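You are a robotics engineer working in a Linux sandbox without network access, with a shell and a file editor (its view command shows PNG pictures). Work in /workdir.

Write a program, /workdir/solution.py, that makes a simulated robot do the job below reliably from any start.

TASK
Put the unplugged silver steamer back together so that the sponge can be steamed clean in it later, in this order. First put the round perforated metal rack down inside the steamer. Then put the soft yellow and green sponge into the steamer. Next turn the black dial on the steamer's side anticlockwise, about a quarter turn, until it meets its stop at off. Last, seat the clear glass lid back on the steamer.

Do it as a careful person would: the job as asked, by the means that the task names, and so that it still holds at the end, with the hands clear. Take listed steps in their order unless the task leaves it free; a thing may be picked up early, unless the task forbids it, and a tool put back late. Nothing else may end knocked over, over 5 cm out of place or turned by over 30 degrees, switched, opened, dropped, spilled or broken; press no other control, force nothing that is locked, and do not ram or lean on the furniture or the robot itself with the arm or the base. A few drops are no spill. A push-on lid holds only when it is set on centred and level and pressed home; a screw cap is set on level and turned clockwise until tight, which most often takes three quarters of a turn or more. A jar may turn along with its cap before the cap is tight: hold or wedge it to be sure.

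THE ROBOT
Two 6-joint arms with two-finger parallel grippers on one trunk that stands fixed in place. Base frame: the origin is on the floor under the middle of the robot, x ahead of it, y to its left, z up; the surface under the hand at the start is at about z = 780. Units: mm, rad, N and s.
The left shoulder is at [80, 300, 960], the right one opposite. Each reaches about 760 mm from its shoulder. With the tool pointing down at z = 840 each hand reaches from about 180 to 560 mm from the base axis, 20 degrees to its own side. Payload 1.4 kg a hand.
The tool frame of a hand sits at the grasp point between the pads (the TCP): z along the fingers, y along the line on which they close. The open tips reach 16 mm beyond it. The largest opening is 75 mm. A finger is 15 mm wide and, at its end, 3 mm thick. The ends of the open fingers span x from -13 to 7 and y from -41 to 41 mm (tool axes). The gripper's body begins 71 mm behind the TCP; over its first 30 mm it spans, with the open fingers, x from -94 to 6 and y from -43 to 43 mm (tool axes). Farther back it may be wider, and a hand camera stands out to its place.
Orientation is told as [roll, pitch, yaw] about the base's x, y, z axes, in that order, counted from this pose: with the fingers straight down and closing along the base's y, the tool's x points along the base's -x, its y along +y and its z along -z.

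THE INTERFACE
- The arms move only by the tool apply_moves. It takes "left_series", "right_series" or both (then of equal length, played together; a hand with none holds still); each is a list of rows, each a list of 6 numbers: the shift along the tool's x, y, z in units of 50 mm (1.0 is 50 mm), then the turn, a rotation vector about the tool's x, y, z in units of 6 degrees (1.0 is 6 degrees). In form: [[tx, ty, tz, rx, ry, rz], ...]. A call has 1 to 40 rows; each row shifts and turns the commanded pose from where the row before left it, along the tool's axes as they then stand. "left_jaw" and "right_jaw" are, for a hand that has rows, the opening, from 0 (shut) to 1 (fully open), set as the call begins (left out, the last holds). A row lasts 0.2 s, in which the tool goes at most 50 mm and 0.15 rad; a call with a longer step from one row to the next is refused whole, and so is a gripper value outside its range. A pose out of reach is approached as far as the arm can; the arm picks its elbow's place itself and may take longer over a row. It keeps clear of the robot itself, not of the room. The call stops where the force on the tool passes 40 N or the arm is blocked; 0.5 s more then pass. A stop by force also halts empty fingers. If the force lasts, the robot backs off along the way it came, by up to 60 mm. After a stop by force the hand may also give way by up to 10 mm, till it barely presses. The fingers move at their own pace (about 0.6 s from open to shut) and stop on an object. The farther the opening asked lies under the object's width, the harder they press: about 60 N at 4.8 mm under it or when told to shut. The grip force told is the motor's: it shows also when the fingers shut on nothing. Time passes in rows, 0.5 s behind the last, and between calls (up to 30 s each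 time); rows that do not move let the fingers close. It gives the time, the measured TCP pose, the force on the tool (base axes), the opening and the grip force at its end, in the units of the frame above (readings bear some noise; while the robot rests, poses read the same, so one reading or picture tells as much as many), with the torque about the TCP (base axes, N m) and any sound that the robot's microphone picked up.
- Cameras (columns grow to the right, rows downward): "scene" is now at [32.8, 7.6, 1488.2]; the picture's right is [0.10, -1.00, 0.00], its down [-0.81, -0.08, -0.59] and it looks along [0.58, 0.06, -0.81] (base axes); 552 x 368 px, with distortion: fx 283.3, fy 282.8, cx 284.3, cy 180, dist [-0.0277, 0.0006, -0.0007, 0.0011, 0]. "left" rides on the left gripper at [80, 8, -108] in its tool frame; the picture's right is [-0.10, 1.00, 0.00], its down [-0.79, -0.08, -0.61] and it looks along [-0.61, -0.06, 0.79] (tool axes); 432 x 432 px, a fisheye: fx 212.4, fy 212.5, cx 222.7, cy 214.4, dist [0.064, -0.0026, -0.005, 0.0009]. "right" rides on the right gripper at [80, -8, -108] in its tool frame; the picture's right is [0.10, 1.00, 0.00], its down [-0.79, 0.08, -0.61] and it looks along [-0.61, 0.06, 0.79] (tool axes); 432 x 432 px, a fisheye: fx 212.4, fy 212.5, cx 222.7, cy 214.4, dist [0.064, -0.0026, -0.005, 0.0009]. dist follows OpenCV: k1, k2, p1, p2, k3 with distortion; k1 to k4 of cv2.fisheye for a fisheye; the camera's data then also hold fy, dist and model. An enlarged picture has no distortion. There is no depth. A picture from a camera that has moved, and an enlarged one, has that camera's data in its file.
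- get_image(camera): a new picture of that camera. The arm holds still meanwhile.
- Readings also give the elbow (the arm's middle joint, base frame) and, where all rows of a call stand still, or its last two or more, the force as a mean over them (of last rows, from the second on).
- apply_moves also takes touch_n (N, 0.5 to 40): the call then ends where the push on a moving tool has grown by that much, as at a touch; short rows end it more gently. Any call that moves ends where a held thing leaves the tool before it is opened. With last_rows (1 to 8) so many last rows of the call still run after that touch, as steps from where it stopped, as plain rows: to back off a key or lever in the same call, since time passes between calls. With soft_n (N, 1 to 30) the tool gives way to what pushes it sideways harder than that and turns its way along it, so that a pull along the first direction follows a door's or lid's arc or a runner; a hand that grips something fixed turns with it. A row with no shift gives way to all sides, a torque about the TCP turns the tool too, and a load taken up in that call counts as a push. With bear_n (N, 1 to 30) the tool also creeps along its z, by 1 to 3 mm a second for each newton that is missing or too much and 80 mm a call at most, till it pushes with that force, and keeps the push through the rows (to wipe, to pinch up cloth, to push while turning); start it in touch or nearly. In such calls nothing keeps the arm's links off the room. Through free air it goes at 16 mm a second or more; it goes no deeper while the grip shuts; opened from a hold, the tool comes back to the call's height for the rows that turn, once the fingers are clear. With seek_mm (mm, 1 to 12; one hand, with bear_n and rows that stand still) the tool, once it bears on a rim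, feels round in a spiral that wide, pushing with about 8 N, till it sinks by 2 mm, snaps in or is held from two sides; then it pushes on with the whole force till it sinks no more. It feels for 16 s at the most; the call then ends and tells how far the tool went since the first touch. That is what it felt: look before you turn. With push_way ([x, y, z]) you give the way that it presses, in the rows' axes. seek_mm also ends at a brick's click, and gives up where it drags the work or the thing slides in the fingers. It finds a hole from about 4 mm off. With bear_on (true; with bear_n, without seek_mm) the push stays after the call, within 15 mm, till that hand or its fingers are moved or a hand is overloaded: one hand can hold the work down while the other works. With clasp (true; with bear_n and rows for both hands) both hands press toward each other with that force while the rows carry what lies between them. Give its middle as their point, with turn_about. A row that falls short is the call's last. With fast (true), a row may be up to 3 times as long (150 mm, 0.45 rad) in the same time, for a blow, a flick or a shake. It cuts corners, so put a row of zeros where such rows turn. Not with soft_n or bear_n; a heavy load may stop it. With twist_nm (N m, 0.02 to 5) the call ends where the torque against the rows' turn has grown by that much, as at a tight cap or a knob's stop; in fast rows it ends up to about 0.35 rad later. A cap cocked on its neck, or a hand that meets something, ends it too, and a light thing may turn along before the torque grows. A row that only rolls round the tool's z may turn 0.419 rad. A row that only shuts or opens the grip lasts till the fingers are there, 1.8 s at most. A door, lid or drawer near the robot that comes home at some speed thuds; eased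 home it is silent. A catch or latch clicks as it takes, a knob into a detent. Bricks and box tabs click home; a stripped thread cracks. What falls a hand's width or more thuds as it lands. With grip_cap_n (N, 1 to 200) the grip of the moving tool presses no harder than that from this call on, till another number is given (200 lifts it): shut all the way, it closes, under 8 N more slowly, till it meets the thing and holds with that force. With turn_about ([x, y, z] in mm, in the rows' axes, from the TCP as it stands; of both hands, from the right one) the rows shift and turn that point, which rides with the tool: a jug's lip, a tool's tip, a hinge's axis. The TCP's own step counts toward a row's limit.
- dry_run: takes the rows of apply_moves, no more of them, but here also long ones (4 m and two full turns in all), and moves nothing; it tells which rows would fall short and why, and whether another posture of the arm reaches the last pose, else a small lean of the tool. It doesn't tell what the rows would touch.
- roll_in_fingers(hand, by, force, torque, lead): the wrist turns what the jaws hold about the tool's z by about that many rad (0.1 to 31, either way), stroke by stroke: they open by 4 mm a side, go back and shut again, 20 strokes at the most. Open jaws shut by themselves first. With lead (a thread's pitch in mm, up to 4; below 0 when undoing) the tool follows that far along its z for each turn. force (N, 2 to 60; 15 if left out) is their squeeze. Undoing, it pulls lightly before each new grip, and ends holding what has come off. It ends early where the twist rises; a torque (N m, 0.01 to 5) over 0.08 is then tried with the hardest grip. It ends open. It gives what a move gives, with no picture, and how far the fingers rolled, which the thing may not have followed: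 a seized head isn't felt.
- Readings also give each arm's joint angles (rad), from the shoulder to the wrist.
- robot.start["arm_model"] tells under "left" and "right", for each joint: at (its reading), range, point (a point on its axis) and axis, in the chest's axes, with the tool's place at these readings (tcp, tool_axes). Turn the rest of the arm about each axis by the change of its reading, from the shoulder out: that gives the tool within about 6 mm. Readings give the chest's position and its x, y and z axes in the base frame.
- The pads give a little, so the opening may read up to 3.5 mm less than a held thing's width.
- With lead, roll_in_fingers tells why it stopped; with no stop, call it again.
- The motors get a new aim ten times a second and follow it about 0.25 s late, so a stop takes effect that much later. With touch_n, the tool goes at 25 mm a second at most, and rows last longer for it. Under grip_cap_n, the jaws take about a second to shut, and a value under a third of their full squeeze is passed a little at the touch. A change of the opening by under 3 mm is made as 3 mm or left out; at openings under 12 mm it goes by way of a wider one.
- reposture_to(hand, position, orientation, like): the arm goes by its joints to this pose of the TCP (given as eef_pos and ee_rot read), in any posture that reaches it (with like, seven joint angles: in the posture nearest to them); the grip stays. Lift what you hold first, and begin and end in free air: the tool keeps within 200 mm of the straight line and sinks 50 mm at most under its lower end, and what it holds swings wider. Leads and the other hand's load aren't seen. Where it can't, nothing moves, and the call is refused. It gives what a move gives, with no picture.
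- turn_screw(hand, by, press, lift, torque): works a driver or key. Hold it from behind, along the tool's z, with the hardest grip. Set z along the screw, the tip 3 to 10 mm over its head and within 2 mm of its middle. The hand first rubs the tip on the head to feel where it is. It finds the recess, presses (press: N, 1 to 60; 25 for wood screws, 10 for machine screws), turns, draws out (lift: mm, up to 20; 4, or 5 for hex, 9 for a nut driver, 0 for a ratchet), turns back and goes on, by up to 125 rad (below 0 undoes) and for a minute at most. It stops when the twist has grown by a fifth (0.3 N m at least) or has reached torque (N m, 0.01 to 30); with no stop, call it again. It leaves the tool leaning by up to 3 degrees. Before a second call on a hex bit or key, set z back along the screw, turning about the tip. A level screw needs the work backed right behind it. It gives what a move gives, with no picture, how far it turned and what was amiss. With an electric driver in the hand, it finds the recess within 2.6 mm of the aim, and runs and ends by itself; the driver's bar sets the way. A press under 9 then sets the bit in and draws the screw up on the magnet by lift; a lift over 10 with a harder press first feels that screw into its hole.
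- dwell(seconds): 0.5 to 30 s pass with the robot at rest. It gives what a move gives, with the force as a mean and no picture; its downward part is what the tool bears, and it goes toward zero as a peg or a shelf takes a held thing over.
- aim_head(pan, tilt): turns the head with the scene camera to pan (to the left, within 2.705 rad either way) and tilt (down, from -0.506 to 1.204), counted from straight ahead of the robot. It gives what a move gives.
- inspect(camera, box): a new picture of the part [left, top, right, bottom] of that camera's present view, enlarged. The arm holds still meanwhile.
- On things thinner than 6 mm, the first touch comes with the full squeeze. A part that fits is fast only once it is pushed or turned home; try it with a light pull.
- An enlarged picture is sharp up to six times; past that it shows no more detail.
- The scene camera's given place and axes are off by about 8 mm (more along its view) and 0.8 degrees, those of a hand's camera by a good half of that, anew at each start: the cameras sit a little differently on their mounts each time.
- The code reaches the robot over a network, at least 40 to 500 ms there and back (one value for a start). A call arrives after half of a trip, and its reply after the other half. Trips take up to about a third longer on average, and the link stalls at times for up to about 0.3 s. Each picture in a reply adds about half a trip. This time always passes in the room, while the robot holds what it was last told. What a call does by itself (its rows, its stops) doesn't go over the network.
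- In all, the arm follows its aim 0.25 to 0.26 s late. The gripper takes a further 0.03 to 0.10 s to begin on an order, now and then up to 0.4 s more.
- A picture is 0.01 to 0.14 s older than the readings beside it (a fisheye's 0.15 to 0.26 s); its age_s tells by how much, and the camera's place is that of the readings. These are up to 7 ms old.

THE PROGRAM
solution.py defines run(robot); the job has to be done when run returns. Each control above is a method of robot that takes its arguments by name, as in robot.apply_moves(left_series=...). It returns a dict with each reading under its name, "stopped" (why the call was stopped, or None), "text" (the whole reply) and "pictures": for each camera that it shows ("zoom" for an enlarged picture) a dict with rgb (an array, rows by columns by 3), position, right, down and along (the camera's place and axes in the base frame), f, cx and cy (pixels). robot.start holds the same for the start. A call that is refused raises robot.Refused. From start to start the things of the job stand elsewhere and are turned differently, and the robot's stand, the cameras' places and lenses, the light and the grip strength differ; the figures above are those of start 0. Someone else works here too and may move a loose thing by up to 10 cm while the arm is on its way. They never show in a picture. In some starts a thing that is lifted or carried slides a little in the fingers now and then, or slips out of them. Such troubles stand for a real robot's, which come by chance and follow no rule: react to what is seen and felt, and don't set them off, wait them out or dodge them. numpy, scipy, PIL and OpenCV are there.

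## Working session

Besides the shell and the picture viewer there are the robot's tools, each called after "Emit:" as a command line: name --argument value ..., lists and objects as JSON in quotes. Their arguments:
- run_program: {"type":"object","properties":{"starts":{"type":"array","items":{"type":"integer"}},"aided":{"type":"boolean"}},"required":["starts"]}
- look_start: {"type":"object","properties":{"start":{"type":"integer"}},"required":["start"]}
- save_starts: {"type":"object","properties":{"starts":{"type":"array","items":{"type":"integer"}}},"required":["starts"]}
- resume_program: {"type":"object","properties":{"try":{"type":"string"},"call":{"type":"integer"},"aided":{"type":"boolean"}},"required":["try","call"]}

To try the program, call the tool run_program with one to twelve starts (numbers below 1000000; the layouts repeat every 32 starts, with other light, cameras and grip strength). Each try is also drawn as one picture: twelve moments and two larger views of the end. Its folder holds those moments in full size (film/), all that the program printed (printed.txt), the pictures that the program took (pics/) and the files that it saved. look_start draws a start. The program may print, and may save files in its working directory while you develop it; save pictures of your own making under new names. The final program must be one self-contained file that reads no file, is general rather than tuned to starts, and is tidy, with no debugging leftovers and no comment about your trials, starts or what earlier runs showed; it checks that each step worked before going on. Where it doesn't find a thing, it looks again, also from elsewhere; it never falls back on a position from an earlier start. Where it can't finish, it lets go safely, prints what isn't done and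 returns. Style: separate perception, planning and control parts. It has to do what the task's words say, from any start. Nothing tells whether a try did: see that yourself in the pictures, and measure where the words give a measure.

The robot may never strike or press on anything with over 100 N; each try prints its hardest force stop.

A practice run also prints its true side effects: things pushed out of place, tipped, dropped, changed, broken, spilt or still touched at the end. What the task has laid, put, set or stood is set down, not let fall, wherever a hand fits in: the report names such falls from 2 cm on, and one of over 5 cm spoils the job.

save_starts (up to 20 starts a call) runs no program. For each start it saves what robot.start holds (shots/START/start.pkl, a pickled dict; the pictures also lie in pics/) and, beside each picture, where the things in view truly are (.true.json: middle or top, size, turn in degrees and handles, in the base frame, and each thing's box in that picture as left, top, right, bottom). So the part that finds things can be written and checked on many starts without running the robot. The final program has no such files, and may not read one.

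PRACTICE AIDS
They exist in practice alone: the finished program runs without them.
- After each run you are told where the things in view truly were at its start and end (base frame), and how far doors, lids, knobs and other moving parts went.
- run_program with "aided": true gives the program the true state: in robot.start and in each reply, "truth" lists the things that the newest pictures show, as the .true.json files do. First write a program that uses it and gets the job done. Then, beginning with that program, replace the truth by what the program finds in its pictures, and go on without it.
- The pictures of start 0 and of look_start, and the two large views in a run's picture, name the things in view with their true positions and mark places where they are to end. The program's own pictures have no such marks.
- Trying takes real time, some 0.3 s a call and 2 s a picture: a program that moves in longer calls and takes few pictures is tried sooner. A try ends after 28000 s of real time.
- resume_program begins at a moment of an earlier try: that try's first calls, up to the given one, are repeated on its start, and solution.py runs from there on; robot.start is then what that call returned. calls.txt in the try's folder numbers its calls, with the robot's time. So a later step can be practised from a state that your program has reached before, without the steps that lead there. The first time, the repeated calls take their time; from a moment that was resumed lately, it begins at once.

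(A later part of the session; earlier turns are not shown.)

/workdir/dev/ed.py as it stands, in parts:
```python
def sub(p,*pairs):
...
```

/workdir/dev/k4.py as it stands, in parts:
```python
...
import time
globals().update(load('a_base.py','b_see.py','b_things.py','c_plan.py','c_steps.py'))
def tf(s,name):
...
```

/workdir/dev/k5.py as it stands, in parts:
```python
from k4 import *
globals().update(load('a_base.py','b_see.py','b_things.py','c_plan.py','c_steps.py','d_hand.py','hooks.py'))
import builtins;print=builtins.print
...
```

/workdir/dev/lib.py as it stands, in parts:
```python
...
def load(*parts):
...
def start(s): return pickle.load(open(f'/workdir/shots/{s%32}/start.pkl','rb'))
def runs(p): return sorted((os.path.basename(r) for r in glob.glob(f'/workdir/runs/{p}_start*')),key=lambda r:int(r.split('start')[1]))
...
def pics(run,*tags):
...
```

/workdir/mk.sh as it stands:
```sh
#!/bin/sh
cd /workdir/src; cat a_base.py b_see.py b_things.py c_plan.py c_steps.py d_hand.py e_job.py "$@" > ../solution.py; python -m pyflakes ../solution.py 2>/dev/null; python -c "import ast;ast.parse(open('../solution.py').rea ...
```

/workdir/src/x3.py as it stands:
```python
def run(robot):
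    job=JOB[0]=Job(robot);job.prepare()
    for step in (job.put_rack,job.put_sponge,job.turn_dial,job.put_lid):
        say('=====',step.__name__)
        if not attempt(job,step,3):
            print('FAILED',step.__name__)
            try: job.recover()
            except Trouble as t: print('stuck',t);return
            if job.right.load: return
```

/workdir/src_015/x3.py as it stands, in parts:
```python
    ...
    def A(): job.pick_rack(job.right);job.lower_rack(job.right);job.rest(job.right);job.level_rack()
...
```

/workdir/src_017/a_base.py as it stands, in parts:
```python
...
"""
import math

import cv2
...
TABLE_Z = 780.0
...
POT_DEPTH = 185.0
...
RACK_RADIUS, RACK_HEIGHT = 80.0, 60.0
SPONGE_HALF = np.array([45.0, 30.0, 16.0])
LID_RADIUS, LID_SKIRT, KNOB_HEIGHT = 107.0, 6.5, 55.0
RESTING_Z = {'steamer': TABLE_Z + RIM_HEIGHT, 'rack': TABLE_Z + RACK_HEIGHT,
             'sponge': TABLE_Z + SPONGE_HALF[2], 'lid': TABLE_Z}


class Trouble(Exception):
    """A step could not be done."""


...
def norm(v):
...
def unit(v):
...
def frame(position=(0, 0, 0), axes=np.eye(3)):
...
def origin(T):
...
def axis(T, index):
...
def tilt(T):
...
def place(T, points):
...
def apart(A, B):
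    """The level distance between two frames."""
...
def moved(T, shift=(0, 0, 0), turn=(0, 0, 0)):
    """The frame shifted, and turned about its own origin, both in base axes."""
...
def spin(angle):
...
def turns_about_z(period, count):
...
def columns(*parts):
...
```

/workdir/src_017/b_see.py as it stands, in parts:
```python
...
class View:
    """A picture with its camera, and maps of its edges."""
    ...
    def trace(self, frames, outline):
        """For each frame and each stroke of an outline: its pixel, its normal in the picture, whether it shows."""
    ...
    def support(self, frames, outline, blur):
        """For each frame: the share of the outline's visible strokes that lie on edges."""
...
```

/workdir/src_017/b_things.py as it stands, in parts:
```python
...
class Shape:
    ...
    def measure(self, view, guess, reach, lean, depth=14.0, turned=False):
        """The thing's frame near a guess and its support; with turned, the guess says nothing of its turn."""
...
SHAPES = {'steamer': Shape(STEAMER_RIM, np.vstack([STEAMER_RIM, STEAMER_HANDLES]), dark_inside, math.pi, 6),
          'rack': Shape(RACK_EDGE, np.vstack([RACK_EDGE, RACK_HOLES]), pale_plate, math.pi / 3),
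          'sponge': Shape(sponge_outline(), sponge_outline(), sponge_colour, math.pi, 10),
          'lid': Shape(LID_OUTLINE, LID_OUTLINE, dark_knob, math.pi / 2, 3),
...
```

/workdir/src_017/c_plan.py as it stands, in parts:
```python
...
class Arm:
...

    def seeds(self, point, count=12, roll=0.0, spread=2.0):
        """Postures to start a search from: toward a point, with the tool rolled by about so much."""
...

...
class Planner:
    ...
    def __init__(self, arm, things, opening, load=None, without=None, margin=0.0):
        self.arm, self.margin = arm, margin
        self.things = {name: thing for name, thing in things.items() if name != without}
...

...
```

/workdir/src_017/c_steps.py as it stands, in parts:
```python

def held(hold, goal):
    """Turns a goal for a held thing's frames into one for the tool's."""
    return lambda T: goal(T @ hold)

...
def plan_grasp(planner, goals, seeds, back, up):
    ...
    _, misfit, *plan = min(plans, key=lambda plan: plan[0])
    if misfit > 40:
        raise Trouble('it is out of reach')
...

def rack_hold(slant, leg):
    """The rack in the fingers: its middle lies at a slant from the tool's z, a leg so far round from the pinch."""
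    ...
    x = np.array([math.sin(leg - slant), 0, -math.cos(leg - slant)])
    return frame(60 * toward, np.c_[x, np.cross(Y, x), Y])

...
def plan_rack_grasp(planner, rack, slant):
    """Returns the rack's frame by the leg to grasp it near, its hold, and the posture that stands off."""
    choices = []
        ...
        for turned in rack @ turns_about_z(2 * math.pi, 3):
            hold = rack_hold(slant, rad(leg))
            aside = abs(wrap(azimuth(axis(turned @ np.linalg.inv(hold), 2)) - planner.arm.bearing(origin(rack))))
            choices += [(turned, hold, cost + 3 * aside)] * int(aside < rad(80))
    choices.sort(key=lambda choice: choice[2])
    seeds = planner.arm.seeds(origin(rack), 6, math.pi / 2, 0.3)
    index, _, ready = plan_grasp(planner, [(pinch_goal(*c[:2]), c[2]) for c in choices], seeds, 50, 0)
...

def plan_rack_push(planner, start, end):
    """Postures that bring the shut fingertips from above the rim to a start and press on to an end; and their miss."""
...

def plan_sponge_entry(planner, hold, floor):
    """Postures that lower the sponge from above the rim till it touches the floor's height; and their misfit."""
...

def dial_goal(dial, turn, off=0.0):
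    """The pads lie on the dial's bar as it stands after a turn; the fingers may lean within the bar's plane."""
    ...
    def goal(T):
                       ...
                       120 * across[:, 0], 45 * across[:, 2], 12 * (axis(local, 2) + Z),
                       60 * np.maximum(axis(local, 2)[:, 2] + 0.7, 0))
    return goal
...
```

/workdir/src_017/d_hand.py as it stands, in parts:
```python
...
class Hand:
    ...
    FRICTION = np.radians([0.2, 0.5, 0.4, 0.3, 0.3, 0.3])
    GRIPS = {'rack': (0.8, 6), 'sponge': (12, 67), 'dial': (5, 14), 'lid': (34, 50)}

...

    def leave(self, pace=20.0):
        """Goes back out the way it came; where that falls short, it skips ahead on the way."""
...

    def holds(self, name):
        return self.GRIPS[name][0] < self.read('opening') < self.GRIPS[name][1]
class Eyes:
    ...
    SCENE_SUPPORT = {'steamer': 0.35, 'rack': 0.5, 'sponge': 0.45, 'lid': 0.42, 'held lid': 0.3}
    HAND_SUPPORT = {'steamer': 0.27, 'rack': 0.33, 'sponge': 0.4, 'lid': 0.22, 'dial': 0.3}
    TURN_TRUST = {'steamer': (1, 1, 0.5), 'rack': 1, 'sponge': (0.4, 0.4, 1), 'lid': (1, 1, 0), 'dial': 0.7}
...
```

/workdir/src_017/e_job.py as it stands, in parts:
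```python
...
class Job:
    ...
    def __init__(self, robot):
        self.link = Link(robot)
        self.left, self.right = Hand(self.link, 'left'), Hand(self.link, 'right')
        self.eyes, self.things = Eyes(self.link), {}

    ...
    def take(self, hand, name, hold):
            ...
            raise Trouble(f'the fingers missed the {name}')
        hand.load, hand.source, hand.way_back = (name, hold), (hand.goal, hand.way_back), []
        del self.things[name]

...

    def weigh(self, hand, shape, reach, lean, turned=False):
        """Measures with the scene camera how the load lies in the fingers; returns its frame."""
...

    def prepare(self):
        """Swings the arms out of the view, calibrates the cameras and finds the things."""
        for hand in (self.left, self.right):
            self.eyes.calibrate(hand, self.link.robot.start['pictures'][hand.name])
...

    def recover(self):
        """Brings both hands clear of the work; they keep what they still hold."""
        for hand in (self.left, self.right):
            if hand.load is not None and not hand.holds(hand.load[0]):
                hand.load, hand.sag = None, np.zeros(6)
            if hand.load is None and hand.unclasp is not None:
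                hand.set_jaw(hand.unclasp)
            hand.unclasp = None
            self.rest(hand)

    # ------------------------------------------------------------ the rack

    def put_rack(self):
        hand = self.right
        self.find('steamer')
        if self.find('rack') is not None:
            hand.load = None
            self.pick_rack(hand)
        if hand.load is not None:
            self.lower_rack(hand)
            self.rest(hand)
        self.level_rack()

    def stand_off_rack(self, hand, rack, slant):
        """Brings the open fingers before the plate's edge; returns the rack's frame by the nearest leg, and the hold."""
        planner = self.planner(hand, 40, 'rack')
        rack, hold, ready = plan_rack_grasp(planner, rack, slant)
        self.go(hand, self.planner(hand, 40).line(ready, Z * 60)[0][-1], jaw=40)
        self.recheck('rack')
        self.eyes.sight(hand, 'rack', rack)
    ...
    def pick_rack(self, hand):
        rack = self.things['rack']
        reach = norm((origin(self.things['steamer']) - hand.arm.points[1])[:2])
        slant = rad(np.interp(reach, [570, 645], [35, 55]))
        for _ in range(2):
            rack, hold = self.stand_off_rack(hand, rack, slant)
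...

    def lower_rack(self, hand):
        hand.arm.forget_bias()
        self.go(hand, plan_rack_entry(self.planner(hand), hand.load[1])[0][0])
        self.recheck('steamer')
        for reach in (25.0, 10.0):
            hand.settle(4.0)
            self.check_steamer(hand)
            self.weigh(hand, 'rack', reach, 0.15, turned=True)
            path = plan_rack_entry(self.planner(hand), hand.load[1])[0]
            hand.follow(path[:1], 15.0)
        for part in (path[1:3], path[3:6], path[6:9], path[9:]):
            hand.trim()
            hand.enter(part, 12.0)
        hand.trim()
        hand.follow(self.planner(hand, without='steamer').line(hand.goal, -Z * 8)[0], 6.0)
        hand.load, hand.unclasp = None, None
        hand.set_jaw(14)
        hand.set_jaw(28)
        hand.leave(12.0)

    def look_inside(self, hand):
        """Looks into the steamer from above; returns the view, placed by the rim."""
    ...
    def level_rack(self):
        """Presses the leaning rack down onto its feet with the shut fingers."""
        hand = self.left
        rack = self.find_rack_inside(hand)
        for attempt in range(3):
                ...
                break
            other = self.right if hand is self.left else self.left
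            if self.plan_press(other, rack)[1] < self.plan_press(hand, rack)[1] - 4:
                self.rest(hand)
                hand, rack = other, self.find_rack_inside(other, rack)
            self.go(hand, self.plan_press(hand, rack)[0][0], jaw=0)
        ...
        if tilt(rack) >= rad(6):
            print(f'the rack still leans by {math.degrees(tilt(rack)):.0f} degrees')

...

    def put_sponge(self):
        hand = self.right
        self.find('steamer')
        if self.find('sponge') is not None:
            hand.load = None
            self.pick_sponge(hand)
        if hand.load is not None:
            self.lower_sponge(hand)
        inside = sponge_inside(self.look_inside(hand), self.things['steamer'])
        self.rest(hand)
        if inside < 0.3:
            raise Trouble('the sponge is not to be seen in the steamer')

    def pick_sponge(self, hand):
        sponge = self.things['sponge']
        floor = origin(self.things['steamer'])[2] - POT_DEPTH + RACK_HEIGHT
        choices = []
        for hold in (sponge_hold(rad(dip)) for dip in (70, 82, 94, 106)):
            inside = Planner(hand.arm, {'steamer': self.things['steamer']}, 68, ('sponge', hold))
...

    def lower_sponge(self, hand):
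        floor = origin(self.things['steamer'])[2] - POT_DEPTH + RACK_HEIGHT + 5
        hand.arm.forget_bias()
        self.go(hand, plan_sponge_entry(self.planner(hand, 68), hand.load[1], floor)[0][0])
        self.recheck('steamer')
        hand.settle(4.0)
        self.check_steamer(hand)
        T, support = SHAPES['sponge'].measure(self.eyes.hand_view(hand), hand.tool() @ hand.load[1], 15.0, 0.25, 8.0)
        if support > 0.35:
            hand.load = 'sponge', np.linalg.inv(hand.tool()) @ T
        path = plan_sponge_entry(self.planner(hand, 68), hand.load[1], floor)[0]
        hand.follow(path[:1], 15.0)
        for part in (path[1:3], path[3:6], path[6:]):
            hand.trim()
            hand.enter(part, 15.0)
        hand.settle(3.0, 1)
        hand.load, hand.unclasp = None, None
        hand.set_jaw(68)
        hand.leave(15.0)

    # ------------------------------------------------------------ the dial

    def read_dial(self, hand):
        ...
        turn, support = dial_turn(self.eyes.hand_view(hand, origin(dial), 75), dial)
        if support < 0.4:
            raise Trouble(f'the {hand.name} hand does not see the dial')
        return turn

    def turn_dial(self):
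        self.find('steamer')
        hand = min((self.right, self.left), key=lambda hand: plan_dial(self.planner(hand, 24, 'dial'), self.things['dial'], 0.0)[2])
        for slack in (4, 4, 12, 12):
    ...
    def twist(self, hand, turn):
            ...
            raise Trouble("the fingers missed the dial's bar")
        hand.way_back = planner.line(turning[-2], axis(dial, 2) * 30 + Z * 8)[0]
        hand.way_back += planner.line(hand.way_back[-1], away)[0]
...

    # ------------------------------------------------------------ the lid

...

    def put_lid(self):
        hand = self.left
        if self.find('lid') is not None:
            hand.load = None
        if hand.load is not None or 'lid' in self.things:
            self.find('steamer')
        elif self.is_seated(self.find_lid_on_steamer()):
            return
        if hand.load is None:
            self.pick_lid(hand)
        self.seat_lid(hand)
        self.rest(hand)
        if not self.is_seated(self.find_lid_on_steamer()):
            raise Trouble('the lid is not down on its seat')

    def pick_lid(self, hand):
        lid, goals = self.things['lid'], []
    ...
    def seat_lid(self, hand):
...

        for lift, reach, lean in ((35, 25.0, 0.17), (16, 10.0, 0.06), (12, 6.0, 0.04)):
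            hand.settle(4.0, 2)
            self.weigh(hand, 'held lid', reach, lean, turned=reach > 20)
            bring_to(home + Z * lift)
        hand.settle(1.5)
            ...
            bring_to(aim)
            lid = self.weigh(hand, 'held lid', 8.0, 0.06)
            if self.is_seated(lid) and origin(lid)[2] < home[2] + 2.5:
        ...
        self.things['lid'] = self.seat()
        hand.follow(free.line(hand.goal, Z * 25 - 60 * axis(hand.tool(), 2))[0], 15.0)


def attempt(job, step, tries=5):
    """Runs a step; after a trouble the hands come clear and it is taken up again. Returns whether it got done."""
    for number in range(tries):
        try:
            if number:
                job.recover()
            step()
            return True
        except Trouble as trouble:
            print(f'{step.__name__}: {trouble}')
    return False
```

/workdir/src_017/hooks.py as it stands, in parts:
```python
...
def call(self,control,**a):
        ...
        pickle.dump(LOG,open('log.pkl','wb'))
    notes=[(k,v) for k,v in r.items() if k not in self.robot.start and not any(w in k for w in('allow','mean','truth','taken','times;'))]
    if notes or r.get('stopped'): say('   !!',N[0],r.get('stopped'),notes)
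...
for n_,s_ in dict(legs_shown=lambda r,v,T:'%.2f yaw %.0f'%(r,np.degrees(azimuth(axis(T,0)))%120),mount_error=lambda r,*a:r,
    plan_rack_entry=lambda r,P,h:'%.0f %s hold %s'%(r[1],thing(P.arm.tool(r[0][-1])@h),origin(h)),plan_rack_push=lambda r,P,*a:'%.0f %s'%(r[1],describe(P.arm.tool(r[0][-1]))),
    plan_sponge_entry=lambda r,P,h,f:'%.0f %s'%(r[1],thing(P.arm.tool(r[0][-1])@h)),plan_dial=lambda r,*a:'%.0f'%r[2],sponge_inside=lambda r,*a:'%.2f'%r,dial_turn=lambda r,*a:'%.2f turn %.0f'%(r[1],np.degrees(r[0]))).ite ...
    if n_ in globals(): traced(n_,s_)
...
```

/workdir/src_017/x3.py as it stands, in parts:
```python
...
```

View /workdir/dev/v.png

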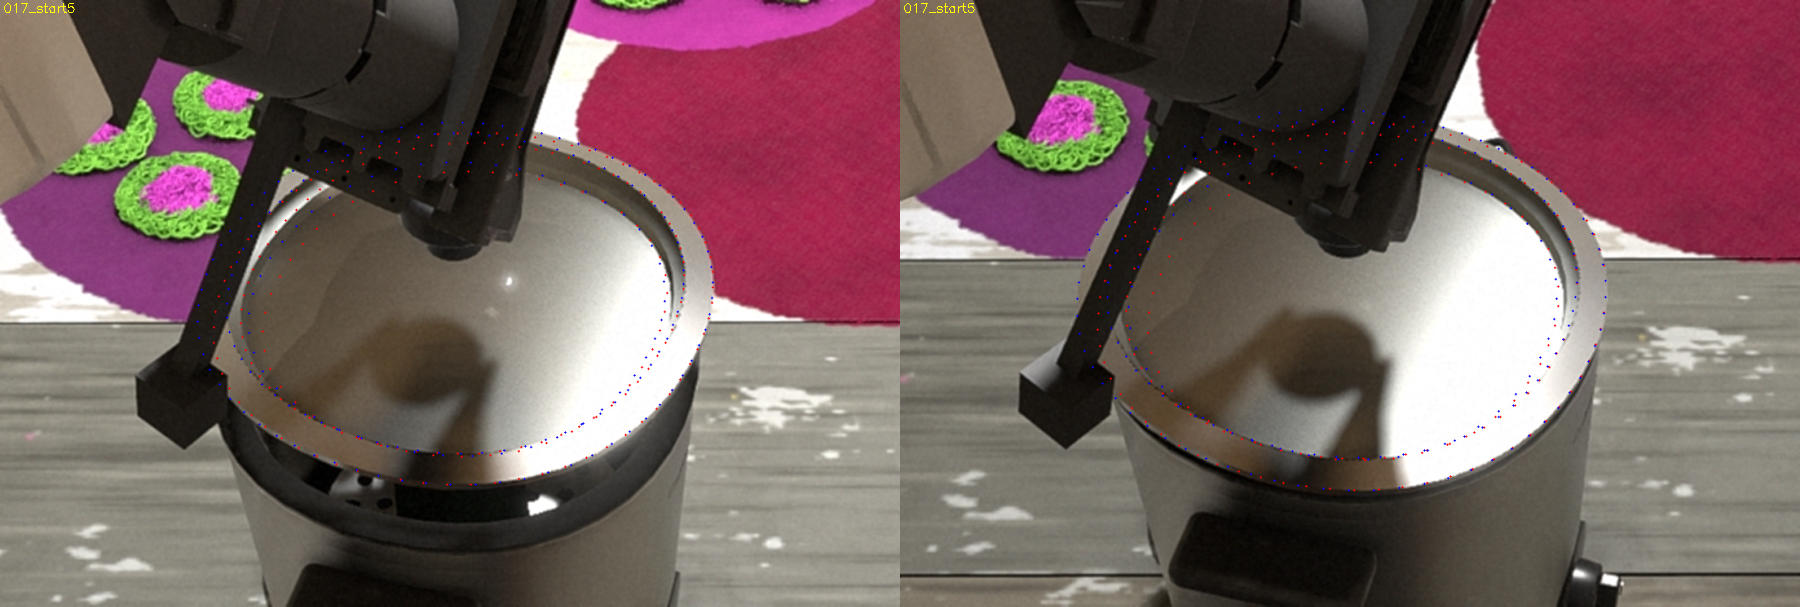

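```bash
cd /workdir/dev; cat > t14.py <<'E'
from lib import *
globals().update(load('a_base.py','b_see.py','b_things.py'))
span = np.arange(-112, 113, 4.0);sh=np.array([[x, y, 0] for x in span for y in span])
import collections;R=collections.defaultdict(list)
for r in runs(sys.argv[1]):
  L=pics(r)
  for i,(e,c) in enumerate(L):
    if 'shifted' not in e['tag'] or e['control']!='get_image': continue
    v=View(c);v.camera=e['camera']
    # which thing: guess from the trace order
    tr=open(f'/workdir/runs/{r}/trace.txt').read().split('\n');last=[l for l in tr if l.startswith('  %d '%(e['n']-1)) or l.startswith('  %d '%(e['n']-2))]
    if not last: continue
    w=last[-1].split()[2];name={'stand_off_rack':'rack','pick_rack':'rack','lower_rack':'steamer','pick_sponge':'sponge','lower_sponge':'steamer','twist':'steamer','pick_lid':'lid','seat_lid':'steamer'}.get(w.split('<')[1] if w.startswith(('go','settle')) else w.split('<')[0])
    if name is None or name not in e['things']: continue
    F=moved(e['things'][name],sh);s=v.support(F,SHAPES[name].coarse,1.3);near=norm(sh)<9;far=norm(sh)>25
    R[name+' '+w].append('%.2f/%.2f'%(s[near].max(),s[far].max()))
for k in R: print(k,*R[k])
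E
python t14.py 017
```

```text
rack go<stand_off_rack 0.43/0.61 0.87/0.34 0.07/0.47 0.94/0.40 0.93/0.40 0.87/0.44 0.86/0.45 0.86/0.43 0.87/0.44 0.95/0.41 0.95/0.42 0.37/0.61 0.93/0.29 0.23/0.64 0.29/0.63 0.97/0.42 0.89/0.39 0.88/0.39
steamer go<lower_rack 0.34/0.34 0.38/0.30 0.35/0.30 0.44/0.13 0.44/0.16 0.44/0.13 0.43/0.17 0.42/0.16 0.43/0.16 0.54/0.13 0.51/0.24 0.52/0.23 0.52/0.24 0.39/0.26 0.52/0.22 0.50/0.23 0.55/0.20 0.18/0.30 0.48/0.16 0.44/0.21 0.46/0.23
sponge go<pick_sponge 0.56/0.42 0.65/0.41 0.32/0.47 0.58/0.36 0.56/0.29 0.42/0.41 0.62/0.42 0.69/0.39
steamer go<lower_sponge 0.48/0.25 0.42/0.20 0.55/0.31 0.47/0.15 0.37/0.25 0.21/0.34 0.55/0.21 0.35/0.24
steamer go<twist 0.67/0.31 0.48/0.21 0.69/0.34 0.62/0.15 0.39/0.31 0.40/0.30 0.39/0.30 0.25/0.43 0.67/0.20 0.68/0.32
lid go<pick_lid 0.21/0.17 0.45/0.19 0.33/0.16 0.46/0.20 0.54/0.20 0.42/0.15 0.46/0.18 0.46/0.19 0.49/0.22 0.16/0.17
steamer go<seat_lid 0.27/0.40 0.22/0.22 0.16/0.20 0.17/0.21 0.14/0.26 0.16/0.23 0.15/0.21 0.19/0.22 0.29/0.31
```

```bash
cd /workdir/dev; cat > e1.py <<'E'
from ed import sub
sub('a_base.py',("""class Trouble""","""RADIUS = {'steamer': 135.0, 'rack': RACK_RADIUS, 'sponge': 55.0, 'lid': LID_RADIUS, 'dial': 20.0}
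STEAMER_REACH, TABLE_REACH = 660.0, 520.0


class Trouble"""),("'lid': TABLE_Z}\n\n\nRADIUS","'lid': TABLE_Z}\nRADIUS"))
sub('c_plan.py',("""    def seeds(self""","""    def reach(self, thing):
        return norm((origin(thing) - self.points[1])[:2])

    def seeds(self"""))
sub('c_steps.py',
("def rack_hold(slant, leg):","def rack_hold(arm, slant, leg):"),
("    return frame(60 * toward, np.c_[x, np.cross(Y, x), Y])","    up = -arm.side * Y\n    return frame(60 * toward, np.c_[x, np.cross(up, x), up])"),
("its hold, and the posture that stands off.","its hold, and the grasp's posture."),
("rack_hold(slant, rad(leg))","rack_hold(planner.arm, slant, rad(leg))"),
(("    seeds = planner.arm.seeds(origin(rack), 6","def plan_rack_push"),'''    seeds = planner.arm.seeds(origin(rack), 6, -planner.arm.side * math.pi / 2, 0.3)
    index, grasp, _ = plan_grasp(planner, [(pinch_goal(*c[:2]), c[2]) for c in choices], seeds, RACK_STAND_OFF, 0)
    return *choices[index][:2], grasp


def plan_rack_approach(planner, rack, hold, q):
    """Postures that slide the open fingers, level, from clear of the plate over its edge."""
    grasp = planner.posture(pinch_goal(rack, hold), q)[0]
    return planner.line(grasp, -RACK_STAND_OFF * unit(axis(planner.arm.tool(grasp), 2) * [1, 1, 0]))[0][::-1] + [grasp]


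def plan_entry(planner, goal, depth, seeds):
    """Postures that lower the load straight down by a depth to a goal in the steamer; and their misfit."""
    hold = planner.load[1]
    q, misfit = planner.posture(held(hold, goal), seeds)
    low = planner.arm.tool(q) @ hold
    if apart(low, planner.things['steamer']) > 75:
        misfit += OUT_OF_REACH

    def raised(lift):
        return held(hold, lambda T: columns((origin(T - low) - Z * lift) * [0.6, 0.6, 1],
                                            60 * (axis(T, 2) - axis(low, 2)), 8 * (axis(T, 0) - axis(low, 0))))

    return planner.track([raised(lift) for lift in range(20, depth + 1, 20)], q)[0][::-1] + [q], misfit


def plan_rack_entry(planner, seeds=None):
    """The rack goes in nearly on edge, as the hand holds it by its rim, and comes to stand on the steamer's floor."""
    rim = origin(planner.things['steamer'])

    def standing(R):
        lean = tilt(R)
        lowest = origin(R)[:, 2] - RACK_RADIUS * np.sin(np.minimum(lean, math.pi / 2))
        return columns(0.7 * (lowest - rim[2] + POT_DEPTH), 0.2 * (origin(R) - rim)[:, :2], 14 * (lean - rad(60)),
                       57 * np.maximum(lean - rad(82), 0), 12 * (axis(R, 2)[:, 0] + 0.55))

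    return plan_entry(planner, standing, 220, planner.arm.seeds(rim, 12, 0.0, 0.5) if seeds is None else seeds)


'''),
(("def plan_sponge_entry","def dial_goal"),'''def plan_sponge_entry(planner, seeds=None):
    """The sponge goes in as level as the hand can hold it there, till it bears lightly on the rack."""
    rim = origin(planner.things['steamer'])
    corners = np.array([[x, y, z] for x in (-1, 1) for y in (-1, 1) for z in (-1, 1)]) * SPONGE_HALF
    plate = rim[2] - POT_DEPTH + RACK_HEIGHT

    def lying(S):
        return columns(place(S, corners)[..., 2].min(1) - plate + 6, 0.15 * (origin(S) - rim)[:, :2],
                       8 * axis(S, 0)[:, 2], 30 * axis(S, 1)[:, 2], 80 * np.maximum(tilt(S) - rad(62), 0))

    return plan_entry(planner, lying, 180, planner.arm.seeds(rim, 8, 0.0, 0.4) if seeds is None else seeds)


'''),
("60 * np.maximum(axis(local, 2)[:, 2] + 0.7, 0))","60 * np.maximum(axis(local, 2)[:, 2] + 0.7, 0), 100 * np.maximum(axis(T, 2)[:, 2] + 0.17, 0))"),
("    if misfit > 40:","    if misfit > OUT_OF_REACH:"),
("\ndef held(hold","\nOUT_OF_REACH = 40.0\nRACK_STAND_OFF = 68.0\n\n\ndef held(hold"),
("def rack_hold(",'''def plan_spot(things, name):
    """A free place for a thing on the table that both arms reach."""
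    x, y = np.meshgrid(np.arange(340.0, 481, 10), np.arange(-100.0, 101, 10))
    spots = frame(np.c_[x.ravel(), y.ravel(), np.full(x.size, RESTING_Z[name])])
    room = np.min([apart(spots, T) - RADIUS[other] - RADIUS[name] for other, T in things.items()], 0)
    return origin(spots[np.argmax(np.minimum(room, 70) - 0.2 * apart(spots, frame(400 * X)))])


def plan_set_down(planner, hold, spot, q):
    """Postures that lower a held thing, upright, till it bears lightly on a spot of the table."""
    goals = [held(hold, level_goal(spot + Z * lift)) for lift in (-4, 12, 30, 55, 80)]
    return planner.track(goals, planner.track([held(hold, level_goal(spot + Z * 80))], q)[0][0])[0][::-1]


def rack_hold('''))
sub('c_plan.py',("self.arm, self.margin = arm, margin","self.arm, self.load, self.margin = arm, load, margin"))
sub('d_hand.py',("'rack': 0.33, 'sponge': 0.4, 'lid': 0.22","'rack': 0.25, 'sponge': 0.35, 'lid': 0.2"),
("    def leave(self",'''    def lower(self, path, pace):
        """Enters in stages, trimming the lead between them; gives up where the hand is held back."""
        for stage in (path[:2], *np.array_split(path[2:], math.ceil(len(path[2:]) / 3))):
            self.trim()
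            self.enter(list(stage), pace)
            if self.lag()[0][2] < -25:
                raise Trouble(f'something is in the way of the {self.name} hand')

    def leave(self'''),
("""    def holds(self""","""    def let_go(self, opening):
        self.load = self.unclasp = None
        self.set_jaw(opening)

    def holds(self"""),
("    GRIPS = {","    OPENINGS = {'rack': 40, 'sponge': 75, 'dial': 24, 'lid': 70}\n    GRIPS = {"))
sub('e_job.py',
("""        self.left, self.right = Hand(self.link, 'left'), Hand(self.link, 'right')
""","""        self.hands = Hand(self.link, 'left'), Hand(self.link, 'right')
"""),
("in (self.left, self.right):","in self.hands:"),
("        hand.load, hand.source, hand.way_back = (name, hold), (hand.goal, hand.way_back), []\n        del self.things[name]",
 "        hand.load, hand.source, hand.way_back = (name, hold), origin(self.things.pop(name)), []"),
(("    def weigh(self","    def prepare"),'''    def weigh(self, hand, shape, reach, lean, depth, turned=False):
        """Measures the load with the scene camera and returns its frame. What the arm's bias can't explain has slid."""
        name, hold = hand.load
        T = self.eyes.measure(shape, hand.tool() @ hold, reach, lean, depth, turned)
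        if T is None:
            raise Trouble(f'the {name} is not to be seen in the fingers')
        shift = hand.arm.bias_shift + origin(T - hand.tool() @ hold)
        hand.arm.bias_shift = unit(shift) * min(norm(shift), 20)
        hand.load = name, np.linalg.inv(hand.tool()) @ T
        return T

    def set_down(self, hand, spot):
        """Stands the load on the table and draws the hand clear of it."""
        name, hold = hand.load
        planner = Planner(hand.arm, self.things, Hand.OPENINGS[name])
        path = plan_set_down(planner, hold, spot, hand.goal)
        self.go(hand, path[0])
        hand.settle(4.0)
        hand.lower(path[1:], 10.0)
        hand.sag, hand.way_back = np.zeros(6), []
        hand.let_go(Hand.OPENINGS[name])
        self.note(name, hand.tool() @ hold)
        hand.follow(planner.line(hand.goal, -75 * axis(hand.tool(), 2))[0], 15.0)
        self.rest(hand)

    def carrier(self):
        return next((hand for hand in self.hands if hand.load is not None), None)

    def fetch(self, name, pick):
        """Picks a thing off the table with a hand that reaches the steamer; the other may have to pass it over."""
        steamer = self.things['steamer']
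        near, far = sorted(self.hands, key=lambda hand: hand.arm.reach(self.things[name]))
        if near.arm.reach(steamer) < max(STEAMER_REACH, far.arm.reach(steamer)):
            return pick(near)
        if far.arm.reach(self.things[name]) > TABLE_REACH:
            pick(near)
            self.set_down(near, plan_spot(self.things, name))
            if self.find(name) is None:
                raise Trouble(f'the {name} is not where it was set down')
        pick(far)

    def plan_way_in(self, plan, hand, opening, before=None):
        path, misfit = plan(self.planner(hand, opening), None if before is None else before[-1])
        if misfit > OUT_OF_REACH:
            raise Trouble(f'the {hand.name} hand does not reach into the steamer')
        return path

'''),
(("    def recover(self","    def stand_off_rack"),'''    def recover(self):
        """Brings both hands clear of the work; they keep what they still hold."""
        for hand in self.hands:
            if hand.load is not None and not hand.holds(hand.load[0]):
                hand.load, hand.sag = None, np.zeros(6)
            if hand.load is None and hand.unclasp is not None:
                hand.let_go(hand.unclasp)
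            self.rest(hand)

    def clear_away(self):
        """Puts back what is still held and brings the hands clear."""
        self.recover()
        hand = self.carrier()
        if hand is not None:
            name = hand.load[0]
            self.set_down(hand, hand.source if hand.source[2] == RESTING_Z[name] else plan_spot(self.things, name))

    # ------------------------------------------------------------ the rack

    def put_rack(self):
        self.find('steamer')
        if self.carrier() is None and self.find('rack') is not None:
            self.fetch('rack', self.pick_rack)
        if self.carrier() is not None:
            self.lower_rack(self.carrier())
        self.level_rack()

'''),
("""        rack, hold, ready = plan_rack_grasp(planner, rack, slant)
        self.go(hand, self.planner(hand, 40).line(ready, Z * 60)[0][-1], jaw=40)
""","""        rack, hold, grasp = plan_rack_grasp(planner, rack, slant)
        ready = plan_rack_approach(planner, rack, hold, grasp)[0]
        self.go(hand, self.planner(hand, 40).line(ready, Z * 70)[0][-1], jaw=40)
"""),
("""        reach = norm((origin(self.things['steamer']) - hand.arm.points[1])[:2])
        slant = rad(np.interp(reach, [570, 645], [35, 55]))
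""","""        slant = rad(np.interp(hand.arm.reach(self.things['steamer']), [570, 630], [35, 55]))
"""),
(("    def lower_rack","    def look_inside"),'''    def lower_rack(self, hand):
        hand.arm.forget_bias()
        path = self.plan_way_in(plan_rack_entry, hand, 3)
        self.go(hand, path[0])
        self.recheck('steamer')
        for reach in (30.0, 10.0):
            hand.settle(4.0)
            self.weigh(hand, 'rack', reach, 0.15, reach, turned=True)
            path = self.plan_way_in(plan_rack_entry, hand, 3, path)
            hand.follow(path[:1], 15.0)
        hand.lower(path[1:], 12.0)
        hand.trim()
        hand.follow(self.planner(hand, without='steamer').line(hand.goal, -Z * 8)[0], 6.0)
        hand.let_go(14)
        hand.set_jaw(28)
        hand.leave(12.0)
        self.rest(hand)

'''),
("""        hand = self.left
        rack = self.find_rack_inside(hand)""","""        hand, other = sorted(self.hands, key=lambda hand: hand.arm.reach(self.things['steamer']))
        rack = self.find_rack_inside(hand)"""),
("""            other = self.right if hand is self.left else self.left
""",""),
("hand, rack = other, self.find_rack_inside(other, rack)","hand, other, rack = other, hand, self.find_rack_inside(other, rack)"),
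("""            print(f'the rack still leans by {math.degrees(tilt(rack)):.0f} degrees')""","""            print(f'Not done: the rack still leans by {math.degrees(tilt(rack)):.0f} degrees in the steamer.')"""),
(("    def put_sponge","        choices.sort"),'''    def put_sponge(self):
        steamer = self.find('steamer')
        if self.carrier() is None and self.find('sponge') is not None:
            self.fetch('sponge', self.pick_sponge)
        hand = self.carrier() or min(self.hands, key=lambda hand: hand.arm.reach(steamer))
        if hand.load is not None:
            self.lower_sponge(hand)
        inside = sponge_inside(self.look_inside(hand), steamer)
        self.rest(hand)
        if inside < 0.3:
            raise Trouble('the sponge is not to be seen in the steamer')

    def pick_sponge(self, hand):
        sponge, choices = self.things['sponge'], []
        for hold in (sponge_hold(rad(dip)) for dip in (70, 82, 94, 106)):
            cost = 2 * plan_sponge_entry(Planner(hand.arm, {'steamer': self.things['steamer']}, 68, ('sponge', hold)))[1]
            choices += [(end, hold, cost) for end in sponge @ turns_about_z(2 * math.pi, 2)]
'''),
(("    def lower_sponge","    # ------------------------------------------------------------ the dial"),'''    def lower_sponge(self, hand):
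        hand.arm.forget_bias()
        path = self.plan_way_in(plan_sponge_entry, hand, 68)
        self.go(hand, path[0])
        self.recheck('steamer')
        hand.settle(4.0)
        self.check_steamer(hand)
        T, support = SHAPES['sponge'].measure(self.eyes.hand_view(hand), hand.tool() @ hand.load[1], 15.0, 0.25, 8.0)
        if support > 0.35:
            hand.load = 'sponge', np.linalg.inv(hand.tool()) @ T
        path = self.plan_way_in(plan_sponge_entry, hand, 68, path)
        hand.follow(path[:1], 15.0)
        hand.lower(path[1:], 15.0)
        hand.settle(3.0, 1)
        hand.let_go(68)
        hand.leave(15.0)

'''),
("""        if support < 0.4:
            raise Trouble(f'the {hand.name} hand does not see the dial')
        return turn
""","""        if support < 0.4:
            if axis(dial, 2)[0] > -0.5:
                self.things['steamer'] = self.things['steamer'] @ spin(math.pi)
            raise Trouble(f'the {hand.name} hand does not see the dial on this side')
        return max(turn, 0.0)
"""),
("min((self.right, self.left), key=lambda hand: plan_dial","min(self.hands, key=lambda hand: plan_dial"),
(("        hand.way_back = planner.line(turning[-2]","    # ------------------------------------------------------------ the lid"),'''        with contextlib.suppress(Trouble):
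            hand.follow(turning[1:], 15.0)
            hand.follow(turning[-2:-1], 15.0)
        hand.way_back = planner.line(hand.goal, axis(dial, 2) * 30 + Z * 8)[0]
        hand.way_back += planner.line(hand.way_back[-1], away)[0]
        hand.let_go(24)
        hand.leave(15.0)

'''),
(("    def put_lid","    def pick_lid"),'''    def put_lid(self):
        if self.carrier() is not None:
            self.find('steamer')
        elif self.find('lid') is not None:
            self.find('steamer')
            self.fetch('lid', self.pick_lid)
        elif self.is_seated(self.find_lid_on_steamer()):
            return
        else:
            self.pick_lid(min(self.hands, key=lambda hand: hand.arm.reach(self.things['lid'])))
        self.seat_lid(self.carrier())
        if not self.is_seated(self.find_lid_on_steamer()):
            raise Trouble('the lid is not down on its seat')

'''),
("""        for lift, reach, lean in ((35, 25.0, 0.17), (16, 10.0, 0.06), (12, 6.0, 0.04)):
            hand.settle(4.0, 2)
            self.weigh(hand, 'held lid', reach, lean, turned=reach > 20)
""","""        for lift, reach, lean, depth in ((35, 30.0, 0.17, 25.0), (16, 10.0, 0.08, 5.0), (12, 8.0, 0.06, 4.0)):
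            hand.settle(4.0, 2)
            self.weigh(hand, 'held lid', reach, lean, depth, turned=reach > 20)
"""),
("self.weigh(hand, 'held lid', 8.0, 0.06)","self.weigh(hand, 'held lid', 8.0, 0.06, 4.0)"),
("""        hand.load, hand.unclasp = None, None
        hand.set_jaw(70)
""","""        hand.let_go(70)
"""),
(("""        hand.follow(free.line(hand.goal, Z * 25 - 60""",""),'''        hand.follow(free.line(hand.goal, Z * 25 - 60 * axis(hand.tool(), 2))[0], 15.0)
        self.rest(hand)


def attempt(step, recover=None, tries=6):
    """Runs a step; after a trouble it recovers and takes the step up again. Returns whether it got done."""
    for number in range(tries):
        try:
            if number and recover:
                recover()
            step()
            return True
        except Trouble as trouble:
            print(f'{step.__name__}: {trouble}')
    return False


def run(robot):
    job = Job(robot)
    steps = {'find the things': job.prepare, 'put the rack in': job.put_rack, 'put the sponge in': job.put_sponge,
             'turn the dial off': job.turn_dial, 'seat the lid': job.put_lid}
    for index, step in enumerate(steps.values()):
        if not attempt(step, job.recover):
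            attempt(job.clear_away, tries=3)
            print('Not done:', ', '.join(list(steps)[index:]) + '.')
            return
'''))
sub('a_base.py',("import math\n","import contextlib\nimport math\n"))
sub('hooks.py',("plan_rack_entry=lambda r,P,h:'%.0f %s hold %s'%(r[1],thing(P.arm.tool(r[0][-1])@h),origin(h))","plan_rack_entry=lambda r,P,*a:'%.0f %s hold %s'%(r[1],thing(P.arm.tool(r[0][-1])@P.load[1]),origin(P.load[1]))"),
("plan_sponge_entry=lambda r,P,h,f:'%.0f %s'%(r[1],thing(P.arm.tool(r[0][-1])@h))","plan_sponge_entry=lambda r,P,*a:'%.0f %s'%(r[1],thing(P.arm.tool(r[0][-1])@P.load[1]))"),
("""    notes=[(k,v) for k,v in r.items() if k not in self.robot.start and not any(w in k for w in('allow',""","""    notes=[(k,v) for k,v in r.items() if k not in self.robot.start and not any(w in k for w in('so far','allow',"""))
open('/workdir/src/x3.py','w').write('''_attempt=attempt
def attempt(step,*a,**k):
    JOB[0]=step.__self__;say('=====',step.__name__)
    return _attempt(step,*a,**k)
''')
E
python e1.py && cd .. && ./mk.sh hooks.py x3.py; cd dev; cat > k6.py <<'E'
from k4 import *
globals().update(load('a_base.py','b_see.py','b_things.py','c_plan.py','c_steps.py','d_hand.py','hooks.py'))
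import builtins;print=builtins.print
for s in map(int,sys.argv[1:]):
    T={n:tf(s,n) for n in('steamer','rack','sponge','lid')};st=start(s);A={n:Arm(st,n) for n in('left','right')}
    a=A['right'] if A['right'].reach(T['steamer'])<660 else A['left']
    print(s,'reach %.0f'%a.reach(T['steamer']),a.side,end=' ')
    sl=rad(np.interp(a.reach(T['steamer']),[570,630],[35,55]));h=rack_hold(a,sl,rad(25));p,m=plan_rack_entry(Planner(a,{'steamer':T['steamer']},3,('rack',h)))
    print('rack %.0f'%m,thing(a.tool(p[-1])@h),describe(a.tool(p[0])),describe(a.tool(p[-1])))
    for dip in(70,82,94,106):
        h=sponge_hold(rad(dip));p,m=plan_sponge_entry(Planner(a,{'steamer':T['steamer']},68,('sponge',h)));S=a.tool(p[-1])@h
        print('    sp %d: %.0f z%.0f t%.0f'%(dip,m,origin(S)[2],np.degrees(tilt(S))),end='')
    print()
    if a.side==1:
        r=A['right'];R,h,q=plan_rack_grasp(Planner(r,T,40,without='rack'),T['rack'],rad(55));th={k:T[k] for k in T if k!='rack'}
        spot=plan_spot(th,'rack');p=plan_set_down(Planner(r,th,40),h,spot,q);print('  set',spot,[describe(r.tool(x)) for x in(q,p[0],p[-1])],thing(r.tool(p[-1])@h))
        T['rack']=upright(r.tool(p[-1])@h,840);P=Planner(a,T,40,without='rack');R,h,q=plan_rack_grasp(P,T['rack'],sl);print('  left grasp',describe(a.tool(q)),[round(P.gaps(x[None])[1].min()) for x in plan_rack_approach(P,R,h,q)])
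E
python k6.py 29 30 2 23 3 13
```

```text
29 reach 607 1 rack 6 [650.7  93.5 915. ] yaw 135 tilt 81.7 high 63 [ 633  112 1189][-30  19  -9] [655 101 974][-35  43 -11]
    sp 70: 21 z940 t23    sp 82: 13 z940 t35    sp 94: 9 z939 t47    sp 106: 7 z939 t59
  set [390. -10. 840.] ['[ 690 -201  840][36  6 90]', '[443 -39 920][96  0 90]', '[439 -45 847][90  3 88]'] [390.1  -9.9 843.9] yaw -0 tilt 3.9 high -65
  left grasp [386  50 840][-38  19 -90] [-1, 2, 9, 17, 21]
30 reach 647 -1 rack 9 [644.7  14.6 920.2] yaw -140 tilt 84.7 high -61 [ 626   -1 1195][30 12  5] [648  10 980][32 35  6]
    sp 70: 63 z919 t20    sp 82: 21 z953 t47    sp 94: 18 z952 t58    sp 106: 58 z907 t3
2 reach 635 -1 rack 7 [643.   -7.8 919.7] yaw -139 tilt 83.6 high -64 [ 626  -23 1195][28 14  7] [649 -12 979][31 38  8]
    sp 70: 63 z919 t20    sp 82: 19 z948 t43    sp 94: 15 z949 t55    sp 106: 15 z947 t67
23 reach 636 -1 rack 7 [620.9  32.7 919.6] yaw -136 tilt 83.5 high -62 [ 605   17 1195][30 14  7] [627  28 979][33 38  8]
    sp 70: 63 z919 t20    sp 82: 19 z948 t43    sp 94: 15 z949 t55    sp 106: 15 z947 t67
3 reach 518 -1 rack 3 [500.7   3.5 911.2] yaw -101 tilt 71.3 high -55 [ 495  -23 1185][48 33 23] [517  -8 968][66 57 36]
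    sp 70: 12 z918 t15    sp 82: 11 z935 t29    sp 94: 5 z925 t26    sp 106: 6 z930 t38
13 reach 458 -1 rack 3 [442.  -43.9 910.6] yaw -91 tilt 70.1 high -54 [ 441  -69 1185][52 37 25] [463 -54 966][73 59 42]
    sp 70: 10 z916 t14    sp 82: 9 z910 t4    sp 94: 5 z925 t26    sp 106: 6 z928 t34
```

```bash
cd /workdir/dev; cat > e2.py <<'E'
from ed import sub
sub('c_steps.py',(("    hold = planner.load[1]\n    q, misfit","    def raised"),'''    hold, steamer = planner.load[1], planner.things['steamer']
    q, misfit = planner.posture(held(hold, lambda T: columns(goal(T), np.maximum(apart(T, steamer) - 65, 0))), seeds)
    low = planner.arm.tool(q) @ hold

'''),("np.arange(340.0, 481, 10)","np.arange(360.0, 501, 10)"),("np.minimum(room, 70) - 0.2 * apart(spots, frame(400 * X))","np.minimum(room, 30) - 0.2 * apart(spots, frame(450 * X))"))
E
python e2.py; cd ..; ./mk.sh hooks.py x3.py; cd dev; python k6.py 29 30 2
```

```text
29 reach 607 1 rack 6 [650.7  94.  915. ] yaw 137 tilt 81.4 high 65 [ 633  111 1189][-28  19  -9] [655 102 974][-33  43 -12]
    sp 70: 21 z940 t23    sp 82: 13 z940 t35    sp 94: 9 z939 t47    sp 106: 7 z939 t59
  set [430. -10. 840.] ['[ 690 -201  840][36  6 90]', '[482 -40 920][95  0 90]', '[477 -47 848][87  3 88]'] [430.1  -9.9 844. ] yaw -3 tilt 3.8 high -67
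  left grasp [429  50 840][-41  14 -90] [23, 21, 19, 18, 16]
30 reach 647 -1 rack 9 [650.3   0.4 922.7] yaw -144 tilt 84.8 high -65 [ 631  -14 1198][26 12  5] [653  -4 982][28 36  6]
    sp 70: 27 z951 t35    sp 82: 21 z953 t47    sp 94: 18 z952 t58    sp 106: 21 z951 t70
2 reach 635 -1 rack 7 [643.   -7.8 919.7] yaw -139 tilt 83.6 high -64 [ 626  -23 1195][28 14  7] [649 -12 979][31 38  8]
    sp 70: 24 z948 t32    sp 82: 19 z948 t43    sp 94: 15 z949 t55    sp 106: 15 z947 t67
```

```bash
cd /workdir; sed -i 's/for dip in (70, 82, 94, 106)/for dip in (70, 82, 94)/' src/e_job.py; ./mk.sh hooks.py x3.py
```

```text
(no output)
```

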